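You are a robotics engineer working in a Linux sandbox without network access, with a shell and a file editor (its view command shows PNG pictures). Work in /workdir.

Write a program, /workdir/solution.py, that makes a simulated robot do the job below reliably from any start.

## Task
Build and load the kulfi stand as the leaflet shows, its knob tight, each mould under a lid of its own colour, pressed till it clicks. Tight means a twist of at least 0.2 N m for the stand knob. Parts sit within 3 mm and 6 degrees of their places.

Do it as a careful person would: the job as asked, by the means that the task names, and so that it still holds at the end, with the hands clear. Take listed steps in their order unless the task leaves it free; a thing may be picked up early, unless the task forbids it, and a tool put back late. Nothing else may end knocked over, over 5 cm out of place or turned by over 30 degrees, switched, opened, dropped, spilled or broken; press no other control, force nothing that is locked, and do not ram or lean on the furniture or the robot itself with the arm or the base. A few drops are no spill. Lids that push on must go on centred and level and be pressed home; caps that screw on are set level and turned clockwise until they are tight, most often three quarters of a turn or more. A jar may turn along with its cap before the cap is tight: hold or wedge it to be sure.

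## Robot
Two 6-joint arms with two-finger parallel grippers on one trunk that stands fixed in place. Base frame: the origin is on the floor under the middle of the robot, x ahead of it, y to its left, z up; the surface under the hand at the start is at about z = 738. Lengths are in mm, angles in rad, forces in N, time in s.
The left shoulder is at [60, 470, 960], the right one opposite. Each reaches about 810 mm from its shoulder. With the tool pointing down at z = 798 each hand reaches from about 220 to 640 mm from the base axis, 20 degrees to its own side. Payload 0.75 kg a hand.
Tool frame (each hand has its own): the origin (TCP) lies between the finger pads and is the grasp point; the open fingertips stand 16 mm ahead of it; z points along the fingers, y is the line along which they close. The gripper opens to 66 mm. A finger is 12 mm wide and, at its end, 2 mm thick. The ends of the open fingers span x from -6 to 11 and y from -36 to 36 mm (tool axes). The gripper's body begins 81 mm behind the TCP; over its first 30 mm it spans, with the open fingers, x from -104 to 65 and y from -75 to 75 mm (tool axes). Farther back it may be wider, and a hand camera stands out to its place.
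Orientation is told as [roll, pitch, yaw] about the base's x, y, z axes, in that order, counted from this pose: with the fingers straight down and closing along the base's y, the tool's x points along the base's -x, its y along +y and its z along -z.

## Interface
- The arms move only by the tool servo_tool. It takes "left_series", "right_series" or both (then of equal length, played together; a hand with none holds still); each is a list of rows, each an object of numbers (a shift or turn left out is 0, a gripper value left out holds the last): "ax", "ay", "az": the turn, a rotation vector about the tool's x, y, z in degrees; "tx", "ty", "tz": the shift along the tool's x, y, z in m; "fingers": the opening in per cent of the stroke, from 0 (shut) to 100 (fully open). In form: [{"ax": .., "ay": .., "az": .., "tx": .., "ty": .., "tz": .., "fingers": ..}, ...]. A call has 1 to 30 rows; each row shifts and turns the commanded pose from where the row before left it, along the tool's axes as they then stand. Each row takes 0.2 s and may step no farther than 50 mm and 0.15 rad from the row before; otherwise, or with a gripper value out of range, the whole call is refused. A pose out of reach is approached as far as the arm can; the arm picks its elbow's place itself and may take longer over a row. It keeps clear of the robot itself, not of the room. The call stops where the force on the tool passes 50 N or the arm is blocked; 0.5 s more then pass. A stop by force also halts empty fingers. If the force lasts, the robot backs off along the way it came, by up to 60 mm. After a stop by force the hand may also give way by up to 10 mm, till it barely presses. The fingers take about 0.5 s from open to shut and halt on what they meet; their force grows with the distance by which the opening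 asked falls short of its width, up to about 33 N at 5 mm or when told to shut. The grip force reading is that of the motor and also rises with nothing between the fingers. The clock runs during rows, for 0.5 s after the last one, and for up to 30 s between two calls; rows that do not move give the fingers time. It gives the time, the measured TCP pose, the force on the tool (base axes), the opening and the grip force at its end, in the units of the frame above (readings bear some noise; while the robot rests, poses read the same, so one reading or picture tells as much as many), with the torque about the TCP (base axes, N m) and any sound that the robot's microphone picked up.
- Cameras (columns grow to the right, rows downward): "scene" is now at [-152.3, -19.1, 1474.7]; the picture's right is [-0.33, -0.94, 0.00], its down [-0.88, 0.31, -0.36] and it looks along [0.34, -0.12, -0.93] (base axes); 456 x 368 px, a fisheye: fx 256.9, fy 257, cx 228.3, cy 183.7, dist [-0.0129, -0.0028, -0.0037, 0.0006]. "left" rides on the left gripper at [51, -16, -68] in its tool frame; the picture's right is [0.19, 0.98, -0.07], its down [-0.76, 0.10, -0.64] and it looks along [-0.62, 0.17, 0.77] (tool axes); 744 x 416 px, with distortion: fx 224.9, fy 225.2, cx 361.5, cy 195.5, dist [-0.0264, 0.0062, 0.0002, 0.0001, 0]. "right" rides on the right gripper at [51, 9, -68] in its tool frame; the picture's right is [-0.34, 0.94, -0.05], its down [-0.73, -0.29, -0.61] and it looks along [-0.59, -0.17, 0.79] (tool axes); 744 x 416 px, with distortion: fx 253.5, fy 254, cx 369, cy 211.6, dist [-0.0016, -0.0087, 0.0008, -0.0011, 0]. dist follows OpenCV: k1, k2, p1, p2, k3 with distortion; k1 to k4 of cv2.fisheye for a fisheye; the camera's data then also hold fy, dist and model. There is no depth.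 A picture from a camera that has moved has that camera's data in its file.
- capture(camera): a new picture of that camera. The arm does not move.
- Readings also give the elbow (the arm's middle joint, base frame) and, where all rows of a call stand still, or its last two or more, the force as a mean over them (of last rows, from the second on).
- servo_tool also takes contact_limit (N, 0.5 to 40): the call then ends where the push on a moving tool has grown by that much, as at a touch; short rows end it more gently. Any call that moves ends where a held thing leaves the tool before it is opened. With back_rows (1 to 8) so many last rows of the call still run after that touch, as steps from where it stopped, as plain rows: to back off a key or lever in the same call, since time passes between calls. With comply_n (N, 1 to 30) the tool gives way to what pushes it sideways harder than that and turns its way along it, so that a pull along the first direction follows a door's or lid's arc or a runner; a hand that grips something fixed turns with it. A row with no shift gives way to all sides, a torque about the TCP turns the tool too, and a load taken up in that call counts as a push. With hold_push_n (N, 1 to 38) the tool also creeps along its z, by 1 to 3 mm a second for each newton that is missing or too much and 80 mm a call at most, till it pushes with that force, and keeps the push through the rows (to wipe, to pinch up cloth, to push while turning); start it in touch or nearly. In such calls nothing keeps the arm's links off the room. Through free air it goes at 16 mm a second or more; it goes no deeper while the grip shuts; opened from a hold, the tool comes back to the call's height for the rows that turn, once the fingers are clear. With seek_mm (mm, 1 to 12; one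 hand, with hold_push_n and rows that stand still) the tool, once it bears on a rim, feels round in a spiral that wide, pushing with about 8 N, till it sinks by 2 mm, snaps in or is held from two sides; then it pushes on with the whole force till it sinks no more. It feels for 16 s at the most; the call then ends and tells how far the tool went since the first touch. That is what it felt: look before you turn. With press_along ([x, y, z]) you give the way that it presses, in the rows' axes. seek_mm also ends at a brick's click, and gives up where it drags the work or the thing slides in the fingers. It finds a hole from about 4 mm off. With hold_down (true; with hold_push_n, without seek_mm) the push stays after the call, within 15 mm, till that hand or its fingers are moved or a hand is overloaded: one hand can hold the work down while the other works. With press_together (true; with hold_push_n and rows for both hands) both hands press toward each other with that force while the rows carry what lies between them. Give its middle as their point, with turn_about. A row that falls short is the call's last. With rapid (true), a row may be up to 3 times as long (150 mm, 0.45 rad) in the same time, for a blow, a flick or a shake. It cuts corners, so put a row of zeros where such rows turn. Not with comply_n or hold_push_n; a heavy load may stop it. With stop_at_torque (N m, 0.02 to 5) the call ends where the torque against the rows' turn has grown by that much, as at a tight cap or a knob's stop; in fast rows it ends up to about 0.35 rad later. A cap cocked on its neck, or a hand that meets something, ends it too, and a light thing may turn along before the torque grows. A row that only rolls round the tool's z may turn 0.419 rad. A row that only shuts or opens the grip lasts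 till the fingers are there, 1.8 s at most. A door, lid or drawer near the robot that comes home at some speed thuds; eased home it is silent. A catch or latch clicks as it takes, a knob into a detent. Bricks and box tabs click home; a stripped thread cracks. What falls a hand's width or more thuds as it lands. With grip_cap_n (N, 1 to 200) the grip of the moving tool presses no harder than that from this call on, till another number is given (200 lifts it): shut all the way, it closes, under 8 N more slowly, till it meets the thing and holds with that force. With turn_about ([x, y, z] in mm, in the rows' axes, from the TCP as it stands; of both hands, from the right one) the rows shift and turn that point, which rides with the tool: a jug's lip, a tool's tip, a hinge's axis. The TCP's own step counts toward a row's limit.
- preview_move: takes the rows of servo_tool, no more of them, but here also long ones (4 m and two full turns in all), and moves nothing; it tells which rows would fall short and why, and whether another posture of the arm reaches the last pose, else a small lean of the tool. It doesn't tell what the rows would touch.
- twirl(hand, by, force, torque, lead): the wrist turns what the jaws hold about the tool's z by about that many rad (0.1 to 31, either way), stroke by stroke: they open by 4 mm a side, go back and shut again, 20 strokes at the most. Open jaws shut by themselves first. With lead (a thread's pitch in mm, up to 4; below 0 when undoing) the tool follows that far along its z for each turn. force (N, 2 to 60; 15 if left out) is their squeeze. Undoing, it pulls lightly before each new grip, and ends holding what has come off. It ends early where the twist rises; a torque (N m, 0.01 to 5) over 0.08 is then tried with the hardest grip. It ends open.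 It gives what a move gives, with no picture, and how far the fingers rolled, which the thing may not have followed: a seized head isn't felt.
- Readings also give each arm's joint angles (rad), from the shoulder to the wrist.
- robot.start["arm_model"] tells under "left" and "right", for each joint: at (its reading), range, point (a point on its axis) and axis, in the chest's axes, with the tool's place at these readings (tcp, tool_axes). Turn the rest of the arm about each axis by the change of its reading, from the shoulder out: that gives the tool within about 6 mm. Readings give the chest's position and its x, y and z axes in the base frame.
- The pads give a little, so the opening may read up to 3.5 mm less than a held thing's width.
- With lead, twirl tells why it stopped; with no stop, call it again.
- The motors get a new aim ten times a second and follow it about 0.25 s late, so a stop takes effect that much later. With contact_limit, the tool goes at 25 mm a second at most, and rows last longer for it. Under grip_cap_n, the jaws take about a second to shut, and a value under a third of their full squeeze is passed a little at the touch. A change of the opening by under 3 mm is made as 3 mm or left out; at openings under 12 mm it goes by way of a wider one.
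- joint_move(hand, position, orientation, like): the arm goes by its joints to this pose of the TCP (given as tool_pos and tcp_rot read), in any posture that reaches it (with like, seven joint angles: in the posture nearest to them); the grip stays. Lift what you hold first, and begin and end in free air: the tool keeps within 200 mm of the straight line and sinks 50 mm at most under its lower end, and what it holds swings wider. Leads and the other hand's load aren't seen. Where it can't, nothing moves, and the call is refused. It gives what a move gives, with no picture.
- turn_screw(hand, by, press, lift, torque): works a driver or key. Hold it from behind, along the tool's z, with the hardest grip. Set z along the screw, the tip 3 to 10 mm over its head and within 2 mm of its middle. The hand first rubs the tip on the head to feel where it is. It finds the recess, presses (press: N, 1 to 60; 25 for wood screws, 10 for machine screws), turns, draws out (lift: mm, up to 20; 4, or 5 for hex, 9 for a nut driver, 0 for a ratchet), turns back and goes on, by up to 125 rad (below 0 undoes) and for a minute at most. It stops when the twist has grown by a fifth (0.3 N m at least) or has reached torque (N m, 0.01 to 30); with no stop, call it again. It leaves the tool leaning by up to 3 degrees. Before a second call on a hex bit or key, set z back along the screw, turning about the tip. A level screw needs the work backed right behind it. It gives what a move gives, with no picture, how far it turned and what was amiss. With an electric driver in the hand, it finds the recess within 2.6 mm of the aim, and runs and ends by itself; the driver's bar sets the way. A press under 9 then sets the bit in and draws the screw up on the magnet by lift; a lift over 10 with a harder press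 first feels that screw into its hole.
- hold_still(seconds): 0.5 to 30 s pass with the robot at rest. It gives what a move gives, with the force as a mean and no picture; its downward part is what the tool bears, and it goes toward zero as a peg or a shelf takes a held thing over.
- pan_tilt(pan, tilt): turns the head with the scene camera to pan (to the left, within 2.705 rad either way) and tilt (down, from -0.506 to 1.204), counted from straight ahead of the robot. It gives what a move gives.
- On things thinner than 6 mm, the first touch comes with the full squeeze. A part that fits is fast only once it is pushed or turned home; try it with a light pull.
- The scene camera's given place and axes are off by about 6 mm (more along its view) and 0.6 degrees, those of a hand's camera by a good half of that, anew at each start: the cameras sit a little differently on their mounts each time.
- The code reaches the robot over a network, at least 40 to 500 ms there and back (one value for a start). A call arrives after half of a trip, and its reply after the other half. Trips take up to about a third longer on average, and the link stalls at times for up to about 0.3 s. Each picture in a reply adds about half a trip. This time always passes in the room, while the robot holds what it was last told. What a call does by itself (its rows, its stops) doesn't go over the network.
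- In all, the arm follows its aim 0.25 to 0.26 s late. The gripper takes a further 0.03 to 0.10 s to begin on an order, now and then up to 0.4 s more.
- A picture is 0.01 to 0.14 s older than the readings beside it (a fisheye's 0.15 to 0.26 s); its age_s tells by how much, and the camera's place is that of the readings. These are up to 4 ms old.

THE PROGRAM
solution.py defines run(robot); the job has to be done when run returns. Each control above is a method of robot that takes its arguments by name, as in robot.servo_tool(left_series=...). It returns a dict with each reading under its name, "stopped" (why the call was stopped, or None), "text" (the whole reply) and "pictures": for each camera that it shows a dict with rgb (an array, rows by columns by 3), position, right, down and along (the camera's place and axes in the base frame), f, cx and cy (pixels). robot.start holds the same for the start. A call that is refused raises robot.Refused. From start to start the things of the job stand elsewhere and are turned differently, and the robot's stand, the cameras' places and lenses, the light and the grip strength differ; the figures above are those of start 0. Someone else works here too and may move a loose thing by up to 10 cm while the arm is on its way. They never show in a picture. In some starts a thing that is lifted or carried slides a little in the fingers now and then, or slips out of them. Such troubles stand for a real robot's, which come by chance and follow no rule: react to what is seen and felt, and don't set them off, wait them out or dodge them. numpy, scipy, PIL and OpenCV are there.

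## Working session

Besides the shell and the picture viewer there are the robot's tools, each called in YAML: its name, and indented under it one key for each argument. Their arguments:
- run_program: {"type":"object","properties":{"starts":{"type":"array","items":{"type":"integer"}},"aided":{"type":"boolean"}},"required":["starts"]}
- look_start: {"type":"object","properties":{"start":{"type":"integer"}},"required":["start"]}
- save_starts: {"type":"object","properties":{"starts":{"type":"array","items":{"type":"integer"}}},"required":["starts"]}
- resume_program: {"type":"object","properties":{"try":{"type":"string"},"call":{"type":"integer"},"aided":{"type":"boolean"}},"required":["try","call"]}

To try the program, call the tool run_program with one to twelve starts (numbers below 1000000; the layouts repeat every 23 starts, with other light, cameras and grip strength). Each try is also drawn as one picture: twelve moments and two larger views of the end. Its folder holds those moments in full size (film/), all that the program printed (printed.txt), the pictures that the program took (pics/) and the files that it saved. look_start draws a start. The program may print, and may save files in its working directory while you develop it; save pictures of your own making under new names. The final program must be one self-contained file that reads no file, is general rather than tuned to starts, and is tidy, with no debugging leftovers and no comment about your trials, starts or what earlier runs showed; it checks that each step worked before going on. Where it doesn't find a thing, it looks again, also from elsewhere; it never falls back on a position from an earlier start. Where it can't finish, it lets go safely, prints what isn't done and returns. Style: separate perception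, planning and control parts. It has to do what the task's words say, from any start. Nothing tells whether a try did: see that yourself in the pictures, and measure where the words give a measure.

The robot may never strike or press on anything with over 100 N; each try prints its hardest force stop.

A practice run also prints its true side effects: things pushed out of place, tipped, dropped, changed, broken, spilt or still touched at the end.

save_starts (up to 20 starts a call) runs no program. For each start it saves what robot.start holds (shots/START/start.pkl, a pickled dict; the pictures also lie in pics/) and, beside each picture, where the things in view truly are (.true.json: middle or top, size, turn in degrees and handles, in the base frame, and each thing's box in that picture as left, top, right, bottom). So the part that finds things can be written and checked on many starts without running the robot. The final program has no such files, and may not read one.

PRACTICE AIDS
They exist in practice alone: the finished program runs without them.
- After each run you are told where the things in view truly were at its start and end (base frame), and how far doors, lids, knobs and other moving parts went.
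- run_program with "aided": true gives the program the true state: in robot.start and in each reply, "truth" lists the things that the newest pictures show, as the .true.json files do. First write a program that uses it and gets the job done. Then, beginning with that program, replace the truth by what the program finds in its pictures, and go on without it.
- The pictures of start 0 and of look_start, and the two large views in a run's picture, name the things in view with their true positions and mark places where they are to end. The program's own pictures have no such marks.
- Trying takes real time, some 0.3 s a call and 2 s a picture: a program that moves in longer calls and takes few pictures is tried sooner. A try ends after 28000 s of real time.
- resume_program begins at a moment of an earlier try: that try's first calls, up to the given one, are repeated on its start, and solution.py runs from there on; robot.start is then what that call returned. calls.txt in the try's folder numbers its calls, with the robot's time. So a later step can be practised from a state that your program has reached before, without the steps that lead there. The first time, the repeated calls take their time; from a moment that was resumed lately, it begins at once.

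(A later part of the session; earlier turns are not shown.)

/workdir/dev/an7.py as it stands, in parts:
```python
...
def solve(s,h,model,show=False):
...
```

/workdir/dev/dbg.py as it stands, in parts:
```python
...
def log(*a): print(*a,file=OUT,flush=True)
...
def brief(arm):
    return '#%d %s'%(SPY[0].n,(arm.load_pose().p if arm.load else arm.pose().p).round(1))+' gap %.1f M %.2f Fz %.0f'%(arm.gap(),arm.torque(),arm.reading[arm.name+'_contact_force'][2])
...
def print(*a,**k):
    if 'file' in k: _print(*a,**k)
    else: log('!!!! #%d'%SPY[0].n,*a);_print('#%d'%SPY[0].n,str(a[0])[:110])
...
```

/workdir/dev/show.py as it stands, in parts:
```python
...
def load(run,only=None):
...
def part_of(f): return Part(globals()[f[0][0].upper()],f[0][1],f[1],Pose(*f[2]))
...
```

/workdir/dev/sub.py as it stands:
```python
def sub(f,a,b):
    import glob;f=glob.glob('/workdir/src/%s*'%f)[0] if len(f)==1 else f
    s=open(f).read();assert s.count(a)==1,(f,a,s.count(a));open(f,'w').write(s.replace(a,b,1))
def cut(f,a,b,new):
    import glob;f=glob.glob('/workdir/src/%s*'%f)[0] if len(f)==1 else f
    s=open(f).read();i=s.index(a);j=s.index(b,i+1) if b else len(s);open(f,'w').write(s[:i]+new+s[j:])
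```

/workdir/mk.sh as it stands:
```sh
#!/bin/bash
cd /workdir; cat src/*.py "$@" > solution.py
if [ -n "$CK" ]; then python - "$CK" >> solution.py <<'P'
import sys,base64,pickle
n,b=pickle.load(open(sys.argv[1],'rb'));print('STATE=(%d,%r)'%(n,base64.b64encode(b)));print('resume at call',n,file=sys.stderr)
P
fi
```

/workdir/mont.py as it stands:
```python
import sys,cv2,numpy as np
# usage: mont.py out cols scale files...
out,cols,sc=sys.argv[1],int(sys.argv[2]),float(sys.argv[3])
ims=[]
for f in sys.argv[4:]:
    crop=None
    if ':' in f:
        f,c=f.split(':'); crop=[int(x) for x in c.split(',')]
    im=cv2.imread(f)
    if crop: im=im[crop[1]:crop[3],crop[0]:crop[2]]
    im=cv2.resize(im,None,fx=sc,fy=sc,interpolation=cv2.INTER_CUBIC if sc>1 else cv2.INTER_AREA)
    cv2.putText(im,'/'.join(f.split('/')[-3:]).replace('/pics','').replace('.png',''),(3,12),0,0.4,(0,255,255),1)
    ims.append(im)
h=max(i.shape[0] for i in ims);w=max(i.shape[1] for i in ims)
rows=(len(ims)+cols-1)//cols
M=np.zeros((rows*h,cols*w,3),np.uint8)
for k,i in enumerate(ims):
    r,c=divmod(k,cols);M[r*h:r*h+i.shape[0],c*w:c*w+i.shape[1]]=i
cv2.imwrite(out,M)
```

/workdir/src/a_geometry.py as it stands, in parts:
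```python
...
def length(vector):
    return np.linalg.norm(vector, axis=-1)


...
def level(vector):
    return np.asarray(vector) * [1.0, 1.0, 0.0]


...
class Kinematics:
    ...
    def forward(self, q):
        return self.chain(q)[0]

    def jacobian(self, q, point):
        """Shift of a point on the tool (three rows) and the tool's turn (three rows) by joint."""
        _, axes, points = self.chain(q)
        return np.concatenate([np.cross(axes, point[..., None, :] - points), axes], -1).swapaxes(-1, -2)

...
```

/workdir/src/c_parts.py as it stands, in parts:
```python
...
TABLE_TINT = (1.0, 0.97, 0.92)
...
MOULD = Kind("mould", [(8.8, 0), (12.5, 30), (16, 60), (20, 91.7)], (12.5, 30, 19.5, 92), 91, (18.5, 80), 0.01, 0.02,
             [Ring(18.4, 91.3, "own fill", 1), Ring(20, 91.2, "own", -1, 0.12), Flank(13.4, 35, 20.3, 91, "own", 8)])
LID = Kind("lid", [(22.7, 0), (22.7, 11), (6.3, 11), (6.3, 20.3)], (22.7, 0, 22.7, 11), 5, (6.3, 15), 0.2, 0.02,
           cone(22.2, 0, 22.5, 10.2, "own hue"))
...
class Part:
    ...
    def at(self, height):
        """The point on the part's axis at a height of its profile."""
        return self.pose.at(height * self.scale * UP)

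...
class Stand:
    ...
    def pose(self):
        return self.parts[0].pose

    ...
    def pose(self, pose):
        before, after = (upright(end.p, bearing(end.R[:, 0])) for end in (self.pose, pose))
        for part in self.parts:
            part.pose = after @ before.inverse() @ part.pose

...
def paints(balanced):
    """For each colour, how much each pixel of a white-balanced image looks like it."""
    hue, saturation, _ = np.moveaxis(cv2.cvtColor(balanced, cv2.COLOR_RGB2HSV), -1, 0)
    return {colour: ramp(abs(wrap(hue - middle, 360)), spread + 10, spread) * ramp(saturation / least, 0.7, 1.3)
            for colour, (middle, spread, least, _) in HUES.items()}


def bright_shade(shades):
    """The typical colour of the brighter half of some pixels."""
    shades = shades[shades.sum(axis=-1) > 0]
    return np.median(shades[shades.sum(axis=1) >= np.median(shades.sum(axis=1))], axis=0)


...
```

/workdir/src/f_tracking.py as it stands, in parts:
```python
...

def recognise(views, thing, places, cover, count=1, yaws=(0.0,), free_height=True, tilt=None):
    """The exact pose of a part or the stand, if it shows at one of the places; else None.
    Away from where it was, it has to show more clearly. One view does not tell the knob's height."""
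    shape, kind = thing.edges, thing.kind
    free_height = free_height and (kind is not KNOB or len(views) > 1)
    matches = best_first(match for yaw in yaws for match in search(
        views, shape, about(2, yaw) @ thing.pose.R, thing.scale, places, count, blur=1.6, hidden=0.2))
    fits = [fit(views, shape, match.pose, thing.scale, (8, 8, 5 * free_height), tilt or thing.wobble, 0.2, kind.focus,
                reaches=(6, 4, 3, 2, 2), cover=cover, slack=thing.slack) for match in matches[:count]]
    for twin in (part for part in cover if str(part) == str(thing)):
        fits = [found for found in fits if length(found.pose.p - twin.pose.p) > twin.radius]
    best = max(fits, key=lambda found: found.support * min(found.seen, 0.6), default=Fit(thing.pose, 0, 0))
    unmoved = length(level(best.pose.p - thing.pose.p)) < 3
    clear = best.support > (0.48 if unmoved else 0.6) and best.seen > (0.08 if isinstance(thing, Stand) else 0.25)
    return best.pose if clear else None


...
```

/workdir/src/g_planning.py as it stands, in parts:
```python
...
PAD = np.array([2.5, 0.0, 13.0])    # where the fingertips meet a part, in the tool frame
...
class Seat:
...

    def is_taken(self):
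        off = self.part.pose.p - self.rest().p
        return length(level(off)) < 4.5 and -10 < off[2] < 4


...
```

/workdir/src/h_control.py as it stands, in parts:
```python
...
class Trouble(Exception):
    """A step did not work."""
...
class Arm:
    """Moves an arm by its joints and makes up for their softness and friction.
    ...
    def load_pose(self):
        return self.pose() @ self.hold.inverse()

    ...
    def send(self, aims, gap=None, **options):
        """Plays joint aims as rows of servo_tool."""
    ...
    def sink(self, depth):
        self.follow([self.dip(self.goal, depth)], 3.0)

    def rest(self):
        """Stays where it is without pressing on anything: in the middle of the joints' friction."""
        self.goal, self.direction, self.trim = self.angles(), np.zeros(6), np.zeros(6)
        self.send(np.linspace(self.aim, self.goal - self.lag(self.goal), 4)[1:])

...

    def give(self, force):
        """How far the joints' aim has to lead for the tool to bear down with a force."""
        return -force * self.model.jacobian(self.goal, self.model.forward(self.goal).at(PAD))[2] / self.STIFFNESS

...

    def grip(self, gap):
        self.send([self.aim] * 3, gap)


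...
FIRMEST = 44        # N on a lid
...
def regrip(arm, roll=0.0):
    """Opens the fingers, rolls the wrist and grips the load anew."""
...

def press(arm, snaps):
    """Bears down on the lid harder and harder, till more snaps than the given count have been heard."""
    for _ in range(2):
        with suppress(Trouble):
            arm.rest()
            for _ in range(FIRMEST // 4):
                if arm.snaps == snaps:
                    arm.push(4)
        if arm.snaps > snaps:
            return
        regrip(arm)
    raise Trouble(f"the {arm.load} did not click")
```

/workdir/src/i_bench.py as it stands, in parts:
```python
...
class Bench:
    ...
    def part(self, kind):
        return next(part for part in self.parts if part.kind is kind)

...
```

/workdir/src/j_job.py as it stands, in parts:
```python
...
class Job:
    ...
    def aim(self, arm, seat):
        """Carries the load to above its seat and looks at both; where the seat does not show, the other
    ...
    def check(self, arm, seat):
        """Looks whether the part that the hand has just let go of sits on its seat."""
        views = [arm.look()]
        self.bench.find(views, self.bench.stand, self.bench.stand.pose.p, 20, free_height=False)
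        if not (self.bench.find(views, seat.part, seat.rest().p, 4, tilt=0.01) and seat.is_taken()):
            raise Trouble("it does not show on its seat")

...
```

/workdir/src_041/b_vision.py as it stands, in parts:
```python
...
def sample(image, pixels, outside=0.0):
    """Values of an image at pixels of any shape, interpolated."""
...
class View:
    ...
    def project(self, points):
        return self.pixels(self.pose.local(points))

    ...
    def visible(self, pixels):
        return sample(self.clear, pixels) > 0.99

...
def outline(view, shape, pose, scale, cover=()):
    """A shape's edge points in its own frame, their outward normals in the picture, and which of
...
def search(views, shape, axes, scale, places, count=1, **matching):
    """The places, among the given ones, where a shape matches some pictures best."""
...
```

```bash
cd /workdir && cat > dev/t38.py <<'E'
import glob,re,numpy as np,sys
rows=[]
vec=lambda s:np.array([float(x) for x in s.replace(',',' ').split()])
for f in sorted(sum((glob.glob('/workdir/runs/%s_*/out.txt'%a) for a in sys.argv[1:]),[])):
    r=None
    for l in open(f):
        if m:=re.search(r'recognise stand \[\d+\] .* p \[(.*?)\]',l): st=vec(m[1])
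        if m:=re.search(r'recognise \w+ mould \[\d+\] .* p \[(.*?)\]',l): mo=vec(m[1]);st0=st
        if m:=re.match(r'  press l (\d+) calls #(\d+) \[(.*?)\].*Fz (-?\d+)',l): r=[f.split('/')[3][1:].replace('_start',':'),m[2],'F',m[4],'drift %.1f'%np.linalg.norm((vec(m[3])-mo)[:2])]
        if r and (m:=re.search(r'recognise \w+ lid \[\d+\] sup (\S+) .* p \[(.*?)\]',l)):
            q=vec(m[2])-mo-(st-st0);rows.append((np.linalg.norm(q[:2]),r+['sup',m[1],q.round(1)]));r=None
rows.sort(key=lambda x:-x[0]);print(len(rows),np.percentile([x[0] for x in rows],[25,50,75,90,95]).round(1))
for d,r in rows[:14]: print('%.1f'%d,*r)
E
python dev/t38.py "03[2-9]" "04*"
```

```text
127 [0.9 1.5 2.  2.5 3. ]
6.9 41:161 554 F 18 drift 9.1 sup 0.78 [-1.6  6.7 84.7]
5.2 45:169 919 F 17 drift 1.8 sup 0.19 [-3.6  3.7 97.8]
4.2 45:169 793 F 25 drift 10.3 sup 0.83 [-1.6  3.9 89.9]
3.9 40:156 500 F 3 drift 4.7 sup 0.92 [ 2.5  3.  95.4]
3.4 40:156 583 F 4 drift 4.2 sup 0.62 [ 3.3  1.  93.6]
3.0 41:144 531 F 15 drift 3.5 sup 0.91 [ 3.   0.4 90.5]
3.0 40:163 524 F -2 drift 3.9 sup 0.89 [ 2.  -2.2 88.7]
2.9 34:116 802 F 28 drift 4.3 sup 0.59 [-0.5 -2.9 78.9]
2.8 45:174 809 F 5 drift 4.1 sup 0.84 [ 2.5  1.2 85. ]
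2.7 45:174 940 F -4 drift 1.5 sup 0.81 [ 1.5  2.3 87.1]
2.6 34:116 913 F 2 drift 7.4 sup 0.97 [-1.7  2.  85.2]
2.6 40:156 541 F 2 drift 3.0 sup 0.94 [ 2.6 -0.3 94.9]
2.5 36:119 513 F 22 drift 5.8 sup 0.77 [-2.5  0.2 85.3]
2.5 32:112 515 F 24 drift 2.7 sup 0.65 [-0.6 -2.4 90.9]
```

```bash
cd /workdir && ls runs/040_start156 runs/045_start169; cat runs/040_start156/printed.txt | head -20; grep -h "  done" runs/03[6-9]*/out.txt runs/045*/out.txt | grep -o "\], [0-9]*, 8[23][0-9]" | awk -F, '{print $2}' | sort -n | uniq -c
```

```text
runs/040_start156:
calls.txt
ck_1.pkl
ck_10.pkl
ck_11.pkl
ck_12.pkl
ck_13.pkl
ck_14.pkl
ck_15.pkl
ck_2.pkl
ck_3.pkl
ck_4.pkl
ck_5.pkl
ck_6.pkl
ck_7.pkl
ck_8.pkl
ck_9.pkl
film
film.png
out.txt
pics
printed.txt
solution.py
views.pkl

runs/045_start169:
calls.txt
ck_1.pkl
ck_10.pkl
ck_11.pkl
ck_12.pkl
ck_2.pkl
ck_3.pkl
ck_4.pkl
ck_5.pkl
ck_6.pkl
ck_7.pkl
ck_8.pkl
ck_9.pkl
film
film.png
out.txt
pics
printed.txt
solution.py
views.pkl
#712 ALL DONE
     15  0
      1  1
      1  8
```

```bash
cd /workdir && cat > dev/t39.py <<'E'
import glob,re,numpy as np,sys,collections
rows=collections.defaultdict(list)
vec=lambda s:np.array([float(x) for x in s.replace(',',' ').split()])
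for f in sorted(sum((glob.glob('/workdir/runs/%s_*/out.txt'%a) for a in sys.argv[1:]),[])):
    r=None;st=None
    for l in open(f):
        if m:=re.search(r'recognise stand \[\d+\] .* p \[(.*?)\]',l): st=vec(m[1])
        if m:=re.match(r'  lower . .*#(\d+).* to \[(.*?)\]',l): r=[f.split('/')[3][1:].replace('_start',':'),m[1]];to=vec(m[2]);st0=st
        if r and st0 is not None and (m:=re.search(r'recognise (?:\w+ )?(mould|tube|disc) \[\d+\] sup (\S+) .* p \[(.*?)\]',l)):
            q=vec(m[3])-to-(st-st0);rows[m[1]].append((np.linalg.norm(q[:2]),r+['sup',m[2],q.round(1)]));r=None
        if l.startswith(('===','!!!')): r=None
for k,rr in rows.items():
    rr.sort(key=lambda x:-x[0]);print(k,len(rr),np.percentile([x[0] for x in rr],[25,50,75,90,95]).round(1))
    for d,r in rr[:4]: print('%.1f'%d,*r)
E
python dev/t39.py "03[2-9]" "04*"; awk '/===== 12/,0' runs/045_start169/out.txt | grep -v "peck\|settle" | cut -c1-170 | head -70
```

```text
tube 39 [1.1 1.6 2.2 2.7 3. ]
4.3 32:106 118 sup 0.98 [3.9 1.9 1.4]
3.0 34:116 121 sup 0.88 [ 2.7 -1.4  1.2]
3.0 40:157 127 sup 0.96 [1.8 2.4 0.1]
2.9 41:162 114 sup 0.93 [ 1.5 -2.5 -0.1]
disc 37 [ 4.3  7.  10.3 12.1 12.2]
14.3 39:110 156 sup 0.58 [ -5.5 -13.2   0.9]
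12.3 40:150 154 sup 0.70 [ -4.5 -11.5   0.6]
12.2 39:127 173 sup 0.81 [ -4.6 -11.3   0.6]
12.1 40:156 161 sup 0.74 [ -4.1 -11.4   1.3]
mould 153 [0.7 1.1 1.4 2.1 2.4]
21.9 40:163 340 sup 0.66 [21.3 -4.9 -1.4]
4.2 45:172 590 sup 0.81 [-4.2 -0.1  1.7]
3.1 36:119 326 sup 0.92 [ 2.9  1.1 -1.6]
2.7 36:119 415 sup 0.90 [ 2.7 -0.1 -1.7]
===== 12 yellow lid t=1782
  fit recognise yellow lid [801, 804] sup 0.99 seen 1.00 p [478.4 195.  747. ] d [ 0.1  0.4 -0.4] ax [-0.4 -0.3]
  fit recognise yellow lid [801, 804] sup 0.96 seen 0.93 p [523.8 277.3 747.7] d [1.  0.2 0.3] ax [-0.4  1.2]
  fit recognise yellow lid [801, 804] sup 1.00 seen 0.82 p [546.1 198.8 747.6] d [  5.7 -18.3   0.2] ax [ 0.  -0.7]
  fit recognise yellow lid [807] sup 0.86 seen 1.00 p [477.2 195.9 749.4] d [-1.3  0.9  2.4] ax [ 3.7 -1.9]
  fit recognise yellow lid [801, 804, 807] sup 0.94 seen 1.00 p [478.3 195.2 747.1] d [ 1.1 -0.7 -2.4] ax [ 0.2 -0.7]
  take l 5 calls #812 [478.3 195.2 747.1] gap 12.4 M 0.03 Fz 4 lean 1 T ([477.0, 192.0, 757.0], 0, 747.0)
DROP way #813 [369.3  38.  879.7] gap 12.4 M 0.03 Fz -3
!!!! #815 Fitting the yellow lid: dropped on purpose.
  fit recognise stand [822, 825] sup 0.77 seen 0.73 p [318.2  22.3 735.8] d [-0.3 -0.5 -0.1] ax [ 0.1 -0. ]
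  fit recognise stand [822, 825] sup 0.77 seen 0.73 p [318.2  22.4 735.9] d [ 1.7 -2.5 -0.1] ax [ 0.1 -0. ]
  fit recognise stand [822, 825] sup 0.77 seen 0.73 p [318.3  22.3 735.9] d [-0.3 -0.5 -0.1] ax [0.1 0. ]
  fit recognise yellow lid [828, 831] sup 0.00 seen 0.00 p [320.9 -73.  739.8] d [0. 0. 0.] ax [0. 0.]
  fit recognise yellow lid [828, 831] sup 0.00 seen 0.00 p [350.9 -75.5 739.8] d [0. 0. 0.] ax [0. 0.]
  fit recognise yellow lid [828, 831] sup 0.00 seen 0.50 p [405.9  87.  739.8] d [0. 0. 0.] ax [0. 0.]
  fit recognise yellow lid [828, 831] sup 0.00 seen 0.00 p [318.4 -70.5 743.8] d [0. 0. 0.] ax [0. 0.]
  fit recognise yellow lid [828, 831] sup 0.00 seen 0.00 p [348.4 -73.  743.8] d [0. 0. 0.] ax [0. 0.]
  fit recognise yellow lid [828, 831] sup 0.00 seen 0.50 p [403.4  87.  743.8] d [0. 0. 0.] ax [0. 0.]
  fit recognise yellow lid [828, 831] sup 1.00 seen 0.01 p [344.3 -73.7 754.8] d [-1.6  1.8 -0.9] ax [25.  13.8]
  fit recognise yellow lid [828, 831] sup 1.00 seen 0.03 p [346.6 -76.6 755.5] d [ 0.7  1.4 -0.2] ax [28.4 -0.1]
  fit recognise yellow lid [828, 831] sup 0.00 seen 0.00 p [345.9 -78.  755.7] d [ 0. -0.  0.] ax [28.2  5. ]
  fit recognise yellow lid [828, 831] sup 0.00 seen 0.00 p [345.9 -78.  755.7] d [0. 0. 0.] ax [28.2 -5. ]
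  fit recognise yellow lid [828, 831] sup 0.00 seen 0.00 p [333.4 -63.  764. ] d [0. 0. 0.] ax [16.6 45.7]
  fit recognise yellow lid [828, 831] sup 0.00 seen 0.00 p [333.4 -63.  764. ] d [0. 0. 0.] ax [ 8.4 47.9]
  fit recognise yellow lid [828, 831] sup 0.00 seen 0.00 p [333.4 -65.5 764. ] d [0. 0. 0.] ax [ 0.  48.6]
  fit recognise yellow lid [828, 831] sup 0.00 seen 0.00 p [333.4 -63.  764. ] d [0. 0. 0.] ax [24.3 42.1]
  fit recognise yellow lid [834, 837] sup 0.00 seen 0.00 p [395.9 -28.  743.8] d [0. 0. 0.] ax [0. 0.]
  fit recognise yellow lid [834, 837] sup 0.88 seen 0.11 p [423.  -11.8 743.5] d [-2.8 -1.3 -0.2] ax [-3.2  0.4]
  fit recognise yellow lid [834, 837] sup 0.21 seen 0.72 p [477.8  22.2 744.8] d [1.9 0.2 1.1] ax [19.4  7.7]
  fit recognise yellow lid [834, 837] sup 0.00 seen 0.00 p [395.9 -28.  743.8] d [0. 0. 0.] ax [0. 0.]
  fit recognise yellow lid [834, 837] sup 0.88 seen 0.11 p [422.9 -11.8 743.6] d [-2.9 -1.3 -0.2] ax [-1.4 -0.3]
  fit recognise yellow lid [834, 837] sup 0.18 seen 0.71 p [477.3  21.1 743.2] d [ 1.5 -0.9 -0.5] ax [14.9 -0. ]
  fit recognise yellow lid [834, 837] sup 0.71 seen 0.10 p [316.6 -92.1 755.2] d [-1.8  0.9 -0.5] ax [ -6.3 -25.7]
  fit recognise yellow lid [834, 837] sup 1.00 seen 0.01 p [317.3 -91.9 755.2] d [-1.1  1.1 -0.5] ax [ -4.5 -28.3]
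  fit recognise yellow lid [834, 837] sup 0.13 seen 0.21 p [415.2  18.6 755.5] d [-0.6 -0.9 -0.2] ax [18.6 22.1]
  fit recognise yellow lid [834, 837] sup 1.00 seen 0.03 p [319.3 -91.4 755.3] d [ 0.9  1.6 -0.4] ax [ -0.2 -28.8]
  fit recognise yellow lid [834, 837] sup 1.00 seen 0.08 p [419.   -6.1 764.7] d [ 3.2 -0.6  0.7] ax [29.1 38.4]
  fit recognise yellow lid [834, 837] sup 1.00 seen 0.08 p [417.8  -5.3 763.2] d [-0.5  2.7 -0.8] ax [25.3 41. ]
  fit recognise yellow lid [834, 837] sup 0.00 seen 0.00 p [385.9  47.  764. ] d [0. 0. 0.] ax [37.2 31.2]
  fit recognise yellow lid [834, 837] sup 1.00 seen 0.10 p [420.5  -7.4 765.8] d [ 4.7 -4.4  1.8] ax [33.2 34.5]
  fit recognise yellow lid [840, 843] sup 0.00 seen 0.26 p [397.5  67.5 743.8] d [0. 0. 0.] ax [0. 0.]
  fit recognise yellow lid [840, 843] sup 0.00 seen 0.00 p [315.  -72.5 743.8] d [0. 0. 0.] ax [0. 0.]
  fit recognise yellow lid [840, 843] sup 0.00 seen 0.06 p [455.  -62.5 743.8] d [0. 0. 0.] ax [0. 0.]
  fit recognise yellow lid [840, 843] sup 0.00 seen 0.26 p [397.5  67.5 743.8] d [0. 0. 0.] ax [0. 0.]
  fit recognise yellow lid [840, 843] sup 0.00 seen 0.00 p [315.  -72.5 743.8] d [0. 0. 0.] ax [0. 0.]
  fit recognise yellow lid [840, 843] sup 0.00 seen 0.06 p [455.  -62.5 743.8] d [0. 0. 0.] ax [0. 0.]
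  fit recognise yellow lid [840, 843] sup 0.00 seen 0.21 p [382.5  70.  755.7] d [0. 0. 0.] ax [26.9 -9.8]
  fit recognise yellow lid [840, 843] sup 1.00 seen 0.03 p [324.7 -96.3 755.7] d [2.2 1.2 0. ] ax [-14.3  24.9]
  fit recognise yellow lid [840, 843] sup 0.00 seen 0.19 p [382.5  70.  755.7] d [0. 0. 0.] ax [ 24.8 -14.3]
  fit recognise yellow lid [840, 843] sup 0.00 seen 0.00 p [322.5 -97.5 755.7] d [0. 0. 0.] ax [-5.  28.2]
  fit recognise yellow lid [840, 843] sup 1.00 seen 0.11 p [432.3 -18.2 764.2] d [2.3 1.8 0.2] ax [25.7 42.2]
  fit recognise yellow lid [840, 843] sup 1.00 seen 0.11 p [431.  -17.9 764.3] d [ 1.  -0.4  0.3] ax [22.  43.3]
  fit recognise yellow lid [840, 843] sup 1.00 seen 0.04 p [319.1 -93.3 763.7] d [ 1.6  1.7 -0.3] ax [18.7 44. ]
  fit recognise yellow lid [840, 843] sup 1.00 seen 0.04 p [320.3 -92.8 763.8] d [ 2.8  2.2 -0.2] ax [ 8.3 47.8]
  fit recognise yellow lid [848, 851] sup 0.00 seen 0.08 p [ 202.5 -212.5  743.8] d [0. 0. 0.] ax [0. 0.]
  fit recognise yellow lid [848, 851] sup 0.00 seen 0.11 p [ 202.5 -242.5  743.8] d [0. 0. 0.] ax [0. 0.]
  fit recognise yellow lid [848, 851] sup 0.00 seen 0.26 p [ 220.  -270.   743.8] d [0. 0. 0.] ax [0. 0.]
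  fit recognise yellow lid [848, 851] sup 0.00 seen 0.08 p [ 202.5 -212.5  743.8] d [0. 0. 0.] ax [0. 0.]
  fit recognise yellow lid [848, 851] sup 0.00 seen 0.11 p [ 202.5 -242.5  743.8] d [0. 0. 0.] ax [0. 0.]
  fit recognise yellow lid [848, 851] sup 0.00 seen 0.26 p [ 220.  -270.   743.8] d [0. 0. 0.] ax [0. 0.]
  fit recognise yellow lid [848, 851] sup 0.40 seen 1.00 p [ 449.1 -198.   751.4] d [ 9.1 -3.  -4.3] ax [39.6 -4.8]
  fit recognise yellow lid [848, 851] sup 0.40 seen 1.00 p [ 443.8 -199.7  756.3] d [ 3.8 -4.7  0.6] ax [36.5 -6. ]
  fit recognise yellow lid [848, 851] sup 0.35 seen 0.56 p [292.4 -51.5 750.8] d [-0.1  1.  -4.9] ax [14.2 33.3]
  fit recognise yellow lid [848, 851] sup 0.40 seen 1.00 p [ 450.8 -195.5  750.8] d [10.8 -0.5 -4.9] ax [40.4 -5.3]
  fit recognise yellow lid [848, 851] sup 0.50 seen 0.20 p [300.9 -43.2 764.3] d [0.9 1.8 0.3] ax [ 9.  46.8]
  fit recognise yellow lid [848, 851] sup 0.08 seen 0.17 p [299.1 -49.7 764.4] d [4.1 0.3 0.4] ax [25.1 41.6]
  fit recognise yellow lid [848, 851] sup 0.33 seen 0.08 p [301.  -42.6 765.2] d [1.  4.9 1.2] ax [12.9 46.9]
  fit recognise yellow lid [848, 851] sup 1.00 seen 0.06 p [296.9 -40.3 765. ] d [-3.1  4.7  1. ] ax [-2.9 51. ]
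  fit recognise yellow lid [856, 859] sup 0.07 seen 0.56 p [553.8 206.7 741.1] d [-3.7 -8.3 -2.7] ax [0.4 0.6]
  fit recognise yellow lid [856, 859] sup 0.06 seen 0.67 p [523.7 196.3 744.3] d [-6.3  6.3  0.5] ax [-1.6 -0.6]
```

```bash
cd /workdir && cat dev/t32.py dev/show.py | head -80; sed -n 1,75p src/d_survey.py
```

```text
from show import *
def lids():
    for run,R,M in pickle.load(open('lids.pkl','rb')):
        V=[]
        for r in R:
            m=ArmModel.__new__(ArmModel);m.__dict__.update(M[r['hand']]);m.given_mount=Pose(*m.given_mount)
            v=m.view(dict(r['pic'],rgb=cv2.imdecode(r['pic']['rgb'],1) if r['pic']['rgb'].ndim<3 else r['pic']['rgb']),r['gap']);v.rec=r;V.append(v)
        F=[f for f in V[0].rec['fits'] if f[0] and f[0][0]=='lid']
        yield run,V,part_of(F[0] if F[0][3]>.6 else max(F,key=lambda f:f[3]))
if __name__=='__main__':
    rows=[]
    for run,V,p in lids():
        sc=[np.mean([match_scores(v,sh,p.pose,p.scale,level_grid(1.5,.75),blur=.8).max() for v in V]) for sh in (cone(6.3,11,6.3,20.3,'any',16),[Ring(20,10.2,'dark')],[Ring(20,10.2,'dark',-1)],[Ring(20,3,'light',-1)])]
        rows.append((sc[1]-sc[0],run,V[0].rec['n'],p.colour,np.array(sc)))
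    for r in sorted(rows,reverse=True)[:14]: print('%.2f'%r[0],*r[1:])
    print()
    for r in sorted(rows,key=lambda r:r[4][0]-r[4][2])[:14]: print('%.2f'%(r[4][2]-r[4][0]),*r[1:])
from common import *
def load(run,only=None):
    R,M=pickle.load(open(glob.glob(f'/workdir/runs/{run}/views.pkl')[0],'rb'));models={}
    for h,d in M.items():
        m=ArmModel.__new__(ArmModel);m.__dict__.update(d);m.given_mount=Pose(*m.given_mount);models[h]=m
    V={}
    for r in R:
        if only and r['n'] not in only: continue
        if r['pic']['rgb'].ndim<3: r['pic']['rgb']=cv2.imdecode(r['pic']['rgb'],1)
        v=models[r['hand']].view(r['pic'],r['gap']);v.rec=r;V[r['n']]=v
    return V,models
def part_of(f): return Part(globals()[f[0][0].upper()],f[0][1],f[1],Pose(*f[2]))
def crop(v,p,size,draw=True,more=()):
    px=v.project(p.pose.at(p.surface()));lo=(px.min(0)-8).clip(0,[700,380]);hi=(px.max(0)+8).clip(40,[744,416]);k=size/(hi-lo).max()
    lo=lo.astype(int);hi=hi.astype(int);im=cv2.resize(v.rgb.astype(np.uint8),None,fx=k,fy=k,interpolation=cv2.INTER_CUBIC)
    if draw:
        for q in (p,*more): dots(im,v,q.edges,q.pose,q.scale,(0,255,255) if q.colour else (255,0,0),k,14)
    a,b=(lo*k).astype(int),(hi*k).astype(int);im=im[a[1]:b[1],a[0]:b[0]].copy();cv2.putText(im,str(v.rec['n']),(2,12),0,.45,(255,255,0));return im
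if __name__=='__main__':
    V,M=load(sys.argv[1],[int(n.strip('rf')) for n in sys.argv[4:]]);ims=[]
    for n in sys.argv[4:]:
        v=V[int(n.strip('rf'))];F=v.rec['fits']
        if 'f' in n or not F:
            im=v.rgb.astype(np.uint8)
            if 'r' not in n:
                for f in F:
                    if f[0]: p=part_of(f);dots(im,v,p.edges,p.pose,p.scale,(0,255,255) if f[3]>.6 else (255,0,0),1,12)
            cv2.putText(im,n,(2,12),0,.45,(255,255,0));ims.append(im if 'f' in n else cv2.resize(im,None,fx=int(sys.argv[2])/744,fy=int(sys.argv[2])/744))
        else: ims.append(crop(v,part_of(max(F[::-1],key=lambda f:f[3]>.3)),int(sys.argv[2]),'r' not in n))
    save(ims,int(sys.argv[3]))
# ----------------------------------------------------------------------------------------------
# Perception: the survey, which places the parts and finds the errors of arms and cameras
# ----------------------------------------------------------------------------------------------

OPEN = 66.0

# Sections of a finger in the tool frame: z, the span in x, the span in y beyond the opening.
FINGER = [(16, (-2, 7), (0, 3)), (8, (-5, 10), (0, 6)), (0, (-8, 12), (1, 9)), (-16, (-13, 15), (3, 16)),
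          (-36, (-20, 20), (5, 24)), (-58, (-22, 25), (5, 30))]


def finger_points(gap, side):
    return np.array([(x, side * (gap / 2 + y), z) for z, xs, ys in FINGER for x in xs for y in ys], float)


def finger_edges(gap):
    edges = []
    for side in (-1, 1):
        for ends, outward in (([(-2.3, 0.2, 14), (-19.9, 4.95, -36)], (-1, -side, 0)),
                              ([(0, 0, 16.3), (5, 0, 16.3)], (0, -side, 1)),
                              ([(8.7, 3.2, 14), (14.9, 15.6, -16)], (1, 0, 0))):
            edges.append(Line(*np.add(ends, [0, gap / 2, 0]) * [1, side, 1], outward, "dark"))
    return edges


def read_pose(reading, hand):
    axes = Rotation.from_euler("xyz", reading[f"{hand}_tcp_rot"]).as_matrix() @ TOOL_DOWN
    return Pose(np.array(reading[f"{hand}_tool_pos"], float), axes)


class ArmModel(Kinematics):
    """Where an arm's tool and camera truly are when its joints read q."""

    # Likely size of its errors: joint offsets, shift of the shoulder, shift and turn of the camera.
    DOUBTS = np.repeat([0.012, 0.035, 7.0, 0.3, 0.006], 3)

    def __init__(self, start, hand):
        super().__init__(start["arm_model"][hand], np.array(start["chest position"]))
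        self.first_picture = start["pictures"][hand]
        self.given_mount = read_pose(start, hand).inverse() @ View(self.first_picture).pose
        self.mount_shift = np.zeros(3)
        self.errors = np.zeros(len(self.DOUBTS))

    def tool(self, q):
        return self.forward(q + self.errors[:6]).moved(self.errors[6:9])

    def angles(self, pose, **stretch):
        return self.inverse(pose.moved(-self.errors[6:9]), **stretch) - self.errors[:6]

    def mount(self):
        return Pose(self.errors[9:12], turn(self.errors[12:])) @ self.given_mount.moved(self.mount_shift)

    def camera(self, q):
        return self.tool(q) @ self.mount()

    def view(self, picture, gap):
        """A picture of this hand's camera, in its true pose and with the fingers blanked out."""
        view = View(picture)
        view.model, view.state = self, self.inverse(view.pose @ self.given_mount.inverse())
        view.pose = self.mount()
        for side in (-1, 1):
            view.clear[view.hull(finger_points(gap, side), 2)] = 0
        view.pose = self.camera(view.state)
        return view

    def find_mount(self, pictures, read_poses):
        """Places the camera on the hand by where the open fingers show in its pictures."""
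        views = [View(picture) for picture in pictures]
        mounts = [pose.inverse() @ view.pose for pose, view in zip(read_poses, views)]
        self.given_mount = Pose(np.median([mount.p for mount in mounts], axis=0),
                                Rotation.from_matrix([mount.R for mount in mounts]).mean().as_matrix())
        for view in views:
            view.pose = self.given_mount
        edges, origin = finger_edges(OPEN), upright(np.zeros(3))
        shifts = np.concatenate([level_grid(15, 1.0) + z * UP for z in range(-16, 17, 2)])
```

```bash
cd /workdir/dev && cat > t40.py <<'E'
from show import *
import collections
def shares(v,p):
    o=outline(v,p.edges,p.pose,p.scale);px=v.project(p.pose.at(o.points))-3*o.normals
    ok=o.exposed&v.visible(px)
    bal=sample(v.rgb,px[None])/bright_shade(v.rgb[::8,::8].reshape(-1,3))*np.float32(TABLE_TINT)
    return {c:float((x[0]*ok).sum()/max(ok.sum(),1)) for c,x in paints(bal).items()}
rows=[]
for run in sorted(sum((glob.glob('/workdir/runs/%s_*/views.pkl'%a) for a in sys.argv[1:]),[])):
    run=run.split('/')[3];V,M=load(run)
    for n,v in V.items():
        done=[]
        for f in v.rec['fits'][::-1]:
            if f[0] and f[0][1] and f[3]>.7:
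                p=part_of(f)
                if any(length(p.pose.p-q)<10 for q in done): continue
                done.append(p.pose.p)
                if sum(g[3]==f[3] for g in v.rec['fits'] if g[0] and g[0][0]=='base'): continue
                s=shares(v,p);own=s.pop(p.colour);rows.append((own-max(s.values()),own,run,n,str(p),p.pose.p.round(0),{k:round(x,2) for k,x in s.items()}))
rows.sort(key=lambda r:r[0]);print(len(rows),np.percentile([r[0] for r in rows],[1,5,25,50]))
for r in rows[:45]: print('%.2f %.2f'%r[:2],*r[2:])
E
time python t40.py "03[0-6]" "04[015]"
```

```text
2165 [-1.    0.84  0.99  1.  ]
-1.00 0.00 031_start101 777 yellow lid [284. -90. 748.] {'pink': 1.0, 'green': 0.0}
-1.00 0.00 031_start101 780 yellow lid [284. -90. 748.] {'pink': 0.0, 'green': 1.0}
-1.00 0.00 031_start101 783 yellow lid [498. 362. 747.] {'pink': 0.0, 'green': 1.0}
-1.00 0.00 034_start116 712 yellow lid [519. 398. 759.] {'pink': 1.0, 'green': 0.0}
-1.00 0.00 034_start116 715 yellow lid [519. 398. 759.] {'pink': 1.0, 'green': 0.0}
-1.00 0.00 045_start169 801 yellow lid [524. 277. 748.] {'pink': 1.0, 'green': 0.0}
-1.00 0.00 045_start169 804 yellow lid [524. 277. 748.] {'pink': 1.0, 'green': 0.0}
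-1.00 0.00 045_start169 862 yellow lid [521. 278. 751.] {'pink': 1.0, 'green': 0.0}
-1.00 0.00 045_start169 865 yellow lid [521. 278. 751.] {'pink': 1.0, 'green': 0.0}
-1.00 0.00 045_start169 868 yellow lid [524. 278. 748.] {'pink': 1.0, 'green': 0.0}
-1.00 0.00 045_start169 871 yellow lid [524. 278. 748.] {'pink': 1.0, 'green': 0.0}
-1.00 0.00 045_start169 874 yellow lid [524. 278. 748.] {'pink': 1.0, 'green': 0.0}
-1.00 0.00 045_start169 993 yellow lid [551. 404. 744.] {'pink': 0.0, 'green': 1.0}
-1.00 0.00 045_start169 996 yellow lid [551. 404. 744.] {'pink': 0.0, 'green': 1.0}
-1.00 0.00 045_start169 999 yellow lid [551. 404. 744.] {'pink': 0.0, 'green': 1.0}
-1.00 0.00 045_start169 1002 yellow lid [551. 404. 744.] {'pink': 0.0, 'green': 1.0}
-1.00 0.00 045_start169 1012 yellow lid [551. 404. 744.] {'pink': 0.0, 'green': 1.0}
-1.00 0.00 045_start169 1015 yellow lid [551. 404. 744.] {'pink': 0.0, 'green': 1.0}
-1.00 0.00 045_start169 1024 yellow lid [551. 404. 744.] {'pink': 0.0, 'green': 1.0}
-1.00 0.00 045_start169 1027 yellow lid [551. 404. 744.] {'pink': 0.0, 'green': 1.0}
-1.00 0.00 045_start169 1037 yellow lid [551. 404. 744.] {'pink': 0.0, 'green': 1.0}
-1.00 0.00 045_start169 1040 yellow lid [551. 404. 744.] {'pink': 0.0, 'green': 1.0}
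-1.00 0.00 045_start169 1049 yellow lid [551. 404. 744.] {'pink': 0.0, 'green': 1.0}
-1.00 0.00 045_start169 1052 yellow lid [551. 404. 744.] {'pink': 0.0, 'green': 1.0}
-1.00 0.00 045_start169 1062 yellow lid [551. 404. 744.] {'pink': 0.0, 'green': 1.0}
-1.00 0.00 045_start169 1065 yellow lid [551. 404. 744.] {'pink': 0.0, 'green': 1.0}
-1.00 0.00 045_start169 1074 yellow lid [551. 404. 744.] {'pink': 0.0, 'green': 1.0}
-1.00 0.00 045_start169 1077 yellow lid [551. 404. 744.] {'pink': 0.0, 'green': 1.0}
-1.00 0.00 045_start169 1087 yellow lid [551. 404. 744.] {'pink': 0.0, 'green': 1.0}
-1.00 0.00 045_start169 1090 yellow lid [551. 404. 744.] {'pink': 0.0, 'green': 1.0}
-0.84 0.00 041_start168 578 green mould [ 411. -127.  754.] {'yellow': 0.0, 'pink': 0.84}
-0.58 0.08 034_start114 644 yellow lid [422.  41. 749.] {'pink': 0.0, 'green': 0.67}
-0.58 0.08 034_start114 695 yellow lid [422.  41. 748.] {'pink': 0.0, 'green': 0.67}
-0.57 0.09 034_start114 744 yellow lid [422.  41. 749.] {'pink': 0.0, 'green': 0.66}
-0.55 0.10 034_start114 668 yellow lid [422.  41. 749.] {'pink': 0.0, 'green': 0.65}
-0.54 0.00 030_start101 760 yellow lid [514. 357. 749.] {'pink': 0.0, 'green': 0.54}
-0.53 0.11 034_start114 620 yellow lid [422.  41. 749.] {'pink': 0.0, 'green': 0.64}
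-0.53 0.11 034_start114 719 yellow lid [422.  40. 748.] {'pink': 0.0, 'green': 0.64}
-0.53 0.00 030_start101 757 yellow lid [514. 357. 749.] {'pink': 0.0, 'green': 0.53}
-0.19 0.40 045_start169 952 yellow lid [448.  -7. 762.] {'pink': 0.0, 'green': 0.59}
-0.05 0.47 045_start169 837 yellow lid [421.  -7. 766.] {'pink': 0.0, 'green': 0.52}
0.00 0.00 030_start105 379 green mould [611. 216. 753.] {'yellow': 0.0, 'pink': 0.0}
0.00 0.00 030_start105 382 green mould [611. 216. 753.] {'yellow': 0.0, 'pink': 0.0}
0.00 0.00 034_start116 602 yellow mould [455. 333. 712.] {'pink': 0.0, 'green': 0.0}
0.00 0.00 036_start140 493 green mould [369. -41. 752.] {'yellow': 0.0, 'pink': 0.0}
real	0m33.994s
user	0m29.519s
sys	0m4.374s
```

```bash
cd /workdir/dev && sed -i 's/rows\[:45\]/rows[41:110:2]/' t40.py && python t40.py "03[0-6]" "04[015]"; python show.py 030_start105 250 2 379f; cp ../v/a.png ../v/b.png;  python show.py 036_start140 250 2 493f; cd ..; python mont.py v/c.png 2 1 v/b.png v/a.png
```

```text
2165 [-1.    0.84  0.99  1.  ]
0.00 0.00 030_start105 379 green mould [611. 216. 753.] {'yellow': 0.0, 'pink': 0.0}
0.00 0.00 034_start116 602 yellow mould [455. 333. 712.] {'pink': 0.0, 'green': 0.0}
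0.00 0.00 041_start168 408 green mould [434. -63. 755.] {'yellow': 0.0, 'pink': 0.0}
0.00 0.00 041_start168 470 green mould [550. 287. 745.] {'yellow': 0.0, 'pink': 0.0}
0.00 0.00 041_start168 482 green mould [210.  39. 745.] {'yellow': 0.0, 'pink': 0.0}
0.00 0.00 041_start168 581 green mould [ 411. -127.  754.] {'yellow': 0.0, 'pink': 0.0}
0.04 0.52 045_start169 843 yellow lid [431. -18. 764.] {'pink': 0.0, 'green': 0.48}
0.17 0.36 045_start169 837 yellow lid [423. -12. 744.] {'pink': 0.0, 'green': 0.19}
0.40 0.54 032_start112 582 yellow mould [269. -27. 745.] {'pink': 0.0, 'green': 0.14}
0.43 0.51 045_start174 536 green mould [656. 316. 754.] {'yellow': 0.07, 'pink': 0.0}
0.55 0.55 045_start169 848 yellow lid [297. -40. 765.] {'pink': 0.0, 'green': 0.0}
0.59 0.62 036_start140 455 green mould [670. 328. 736.] {'yellow': 0.03, 'pink': 0.0}
0.64 0.64 041_start144 539 green lid [408. 343. 749.] {'yellow': 0.0, 'pink': 0.0}
0.65 0.65 032_start109 564 green mould [281. -25. 758.] {'yellow': 0.0, 'pink': 0.0}
0.67 0.67 031_start101 780 yellow lid [340.  52. 751.] {'pink': 0.0, 'green': 0.0}
0.69 0.69 036_start121 553 green lid [411. 344. 747.] {'yellow': 0.0, 'pink': 0.0}
0.69 0.69 040_start156 342 green mould [352. -33. 829.] {'yellow': 0.0, 'pink': 0.0}
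0.71 0.71 032_start112 628 green mould [260.  39. 745.] {'yellow': 0.0, 'pink': 0.0}
0.72 0.72 040_start141 461 green lid [482. 336. 739.] {'yellow': 0.0, 'pink': 0.0}
0.73 0.73 036_start120 489 green mould [361.  -2. 751.] {'yellow': 0.0, 'pink': 0.0}
0.75 0.75 030_start18 549 green mould [357. -27. 758.] {'yellow': 0.0, 'pink': 0.0}
0.76 0.76 036_start119 631 green mould [269. -19. 755.] {'yellow': 0.0, 'pink': 0.0}
0.76 0.76 030_start103 619 green mould [259.   8. 739.] {'yellow': 0.0, 'pink': 0.0}
0.76 0.76 036_start120 609 green mould [256.  56. 751.] {'yellow': 0.0, 'pink': 0.0}
0.77 0.77 030_start101 578 green mould [260. -18. 754.] {'yellow': 0.0, 'pink': 0.0}
0.79 0.79 036_start121 568 green mould [281. -24. 751.] {'yellow': 0.0, 'pink': 0.0}
0.81 0.81 040_start163 547 green mould [306. -39. 742.] {'yellow': 0.0, 'pink': 0.0}
0.81 0.81 034_start116 779 yellow mould [359.  14. 758.] {'pink': 0.0, 'green': 0.0}
0.82 0.82 040_start156 353 green mould [350. -35. 755.] {'yellow': 0.0, 'pink': 0.0}
0.82 0.82 040_start163 476 yellow mould [370.  46. 743.] {'pink': 0.0, 'green': 0.0}
0.83 0.83 034_start116 584 green mould [258.   7. 825.] {'yellow': 0.0, 'pink': 0.0}
0.83 0.83 032_start111 621 yellow mould [381.  17. 751.] {'pink': 0.0, 'green': 0.0}
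0.84 0.84 041_start144 467 yellow mould [381.  -8. 752.] {'pink': 0.0, 'green': 0.0}
0.84 0.84 036_start120 348 yellow mould [306. -33. 819.] {'pink': 0.0, 'green': 0.0}
0.85 0.85 036_start140 362 green mould [301. -37. 742.] {'yellow': 0.0, 'pink': 0.0}
```

View /workdir/v/c.png

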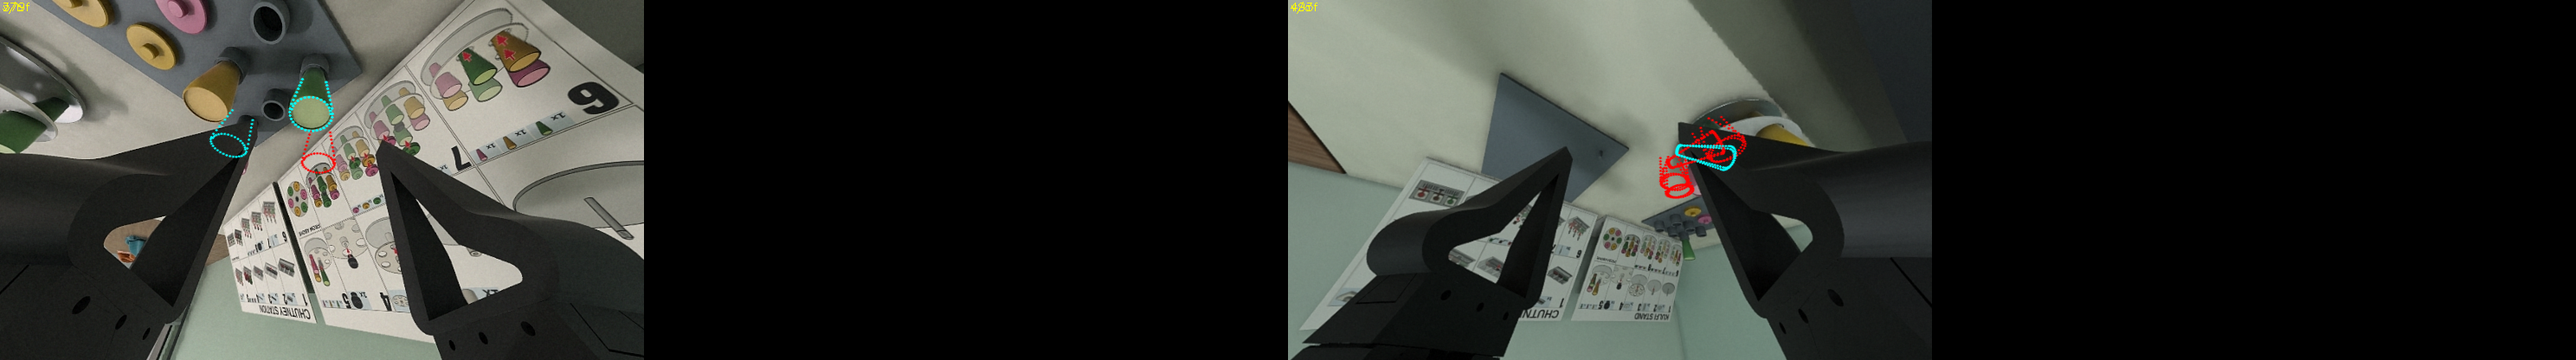

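```bash
cd /workdir/dev && python - <<'E'
from sub import *
sub('f','''def recognise(views,''','''def has_own_colour(views, part, pose, cover):
    """Whether no other colour than the part's own prevails just inside its outline at a pose."""
    shares = Counter()
    for view in views:
        edges = outline(view, part.edges, pose, part.scale, cover)
        pixels = view.project(pose.at(edges.points)) - 3 * edges.normals
        balanced = sample(view.rgb, pixels[None]) / bright_shade(view.rgb[::8, ::8]) * np.float32(TABLE_TINT)
        for colour, paint in paints(balanced).items():
            shares[colour] += paint[0] @ (edges.exposed & view.visible(pixels))
    return shares[part.colour] == max(shares.values())


def recognise(views,''')
sub('f','''    best = max(fits, key''','''    if thing.kind in (MOULD, LID):
        fits = [found for found in fits if has_own_colour(views, thing, found.pose, cover)]
    best = max(fits, key''')
cut('h','    def give(self, force)','    def grip(self, gap)','''    def slopes(self):
        return self.model.jacobian(self.goal, self.model.forward(self.goal).at(PAD))

    def give(self, force):
        """How far the joints' aim has to lead for the tool to bear down with a force."""
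        return -force * self.slopes()[2] / self.STIFFNESS

    def push(self, force, shift=(0, 0, 0)):
        """Raises by some newtons the force with which the tool bears down, and shifts its aim."""
        lead = self.give(force) + np.linalg.solve(self.slopes(), [*shift, 0, 0, 0])
        self.send(self.aim + np.linspace(0, lead, 3 + int(abs(force) / 4))[1:])

''')
cut('h','def press(arm','\n\n\n','''def press(arm, snaps):
    """Bears down on the lid harder and harder, till more snaps than the given count have been heard.
    The hand steers against its drift, which would tilt the mould."""
    for _ in range(2):
        with suppress(Trouble):
            arm.rest()
            arm.sink(0.5)
            for _ in range(FIRMEST // 4):
                if arm.snaps == snaps:
                    arm.push(4, 0.5 * level(arm.load.pose.p - arm.load_pose().p))
        if arm.snaps > snaps:
            return
        regrip(arm)
    raise Trouble(f"the {arm.load} did not click")''')
sub('g','''    def is_taken(self):
        off = self.part.pose.p - self.rest().p
        return length(level(off)) < 4.5 and''','''    def is_taken(self, within=4.2):
        off = self.part.pose.p - self.rest().p
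        return length(level(off)) < within and''')
sub('j','''tilt=0.01) and seat.is_taken()):''','''tilt=0.01) and seat.is_taken(within=3.0)):''')
E
cd ..; tail -25 src/h_control.py; cat >> dev/dbg.py <<'E'
_push=Arm.push
def push(s,f,shift=None):
    if shift is None: return _push(s,f)
    _push(s,f,shift);log('   push',brief(s),'drift',(s.load_pose().p-s.load.pose.p).round(1))
Arm.push=push
E
CK=runs/045_start169/ck_11.pkl ./mk.sh dev/dbg.py; grep -n "=====\|CK" runs/041_start161/out.txt | tail -14;  grep -n "CK 1[01]" runs/041_start162/out.txt
```

```text
    arm.grip(opening(arm.load))
    arm.roll(roll)
    arm.rest()
    arm.move(Pose((arm.load.pose @ arm.hold).p, arm.goal_pose().R), 3)
    arm.grip(0)
    if not arm.grips(arm.load):
        raise Trouble(f"the {arm.load} is gone")


def press(arm, snaps):
    """Bears down on the lid harder and harder, till more snaps than the given count have been heard.
    The hand steers against its drift, which would tilt the mould."""
    for _ in range(2):
        with suppress(Trouble):
            arm.rest()
            arm.sink(0.5)
            for _ in range(FIRMEST // 4):
                if arm.snaps == snaps:
                    arm.push(4, 0.5 * level(arm.load.pose.p - arm.load_pose().p))
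        if arm.snaps > snaps:
            return
        regrip(arm)
    raise Trouble(f"the {arm.load} did not click")


188:CK 9 480 t=1070
189:===== 9 green mould t=1082
204:CK 10 507 t=1124
205:===== 10 yellow lid t=1136
246:CK 11 589 t=1318
247:===== 11 pink lid t=1322
283:CK 12 663 t=1500
284:===== 12 green lid t=1497
306:CK 13 706 t=1586
307:===== 13 yellow lid t=1586
329:CK 14 748 t=1670
330:===== 14 pink lid t=1667
352:CK 15 792 t=1757
353:===== 15 green lid t=1762
181:CK 10 442 t=951
204:CK 11 484 t=1039resume at call 757
```

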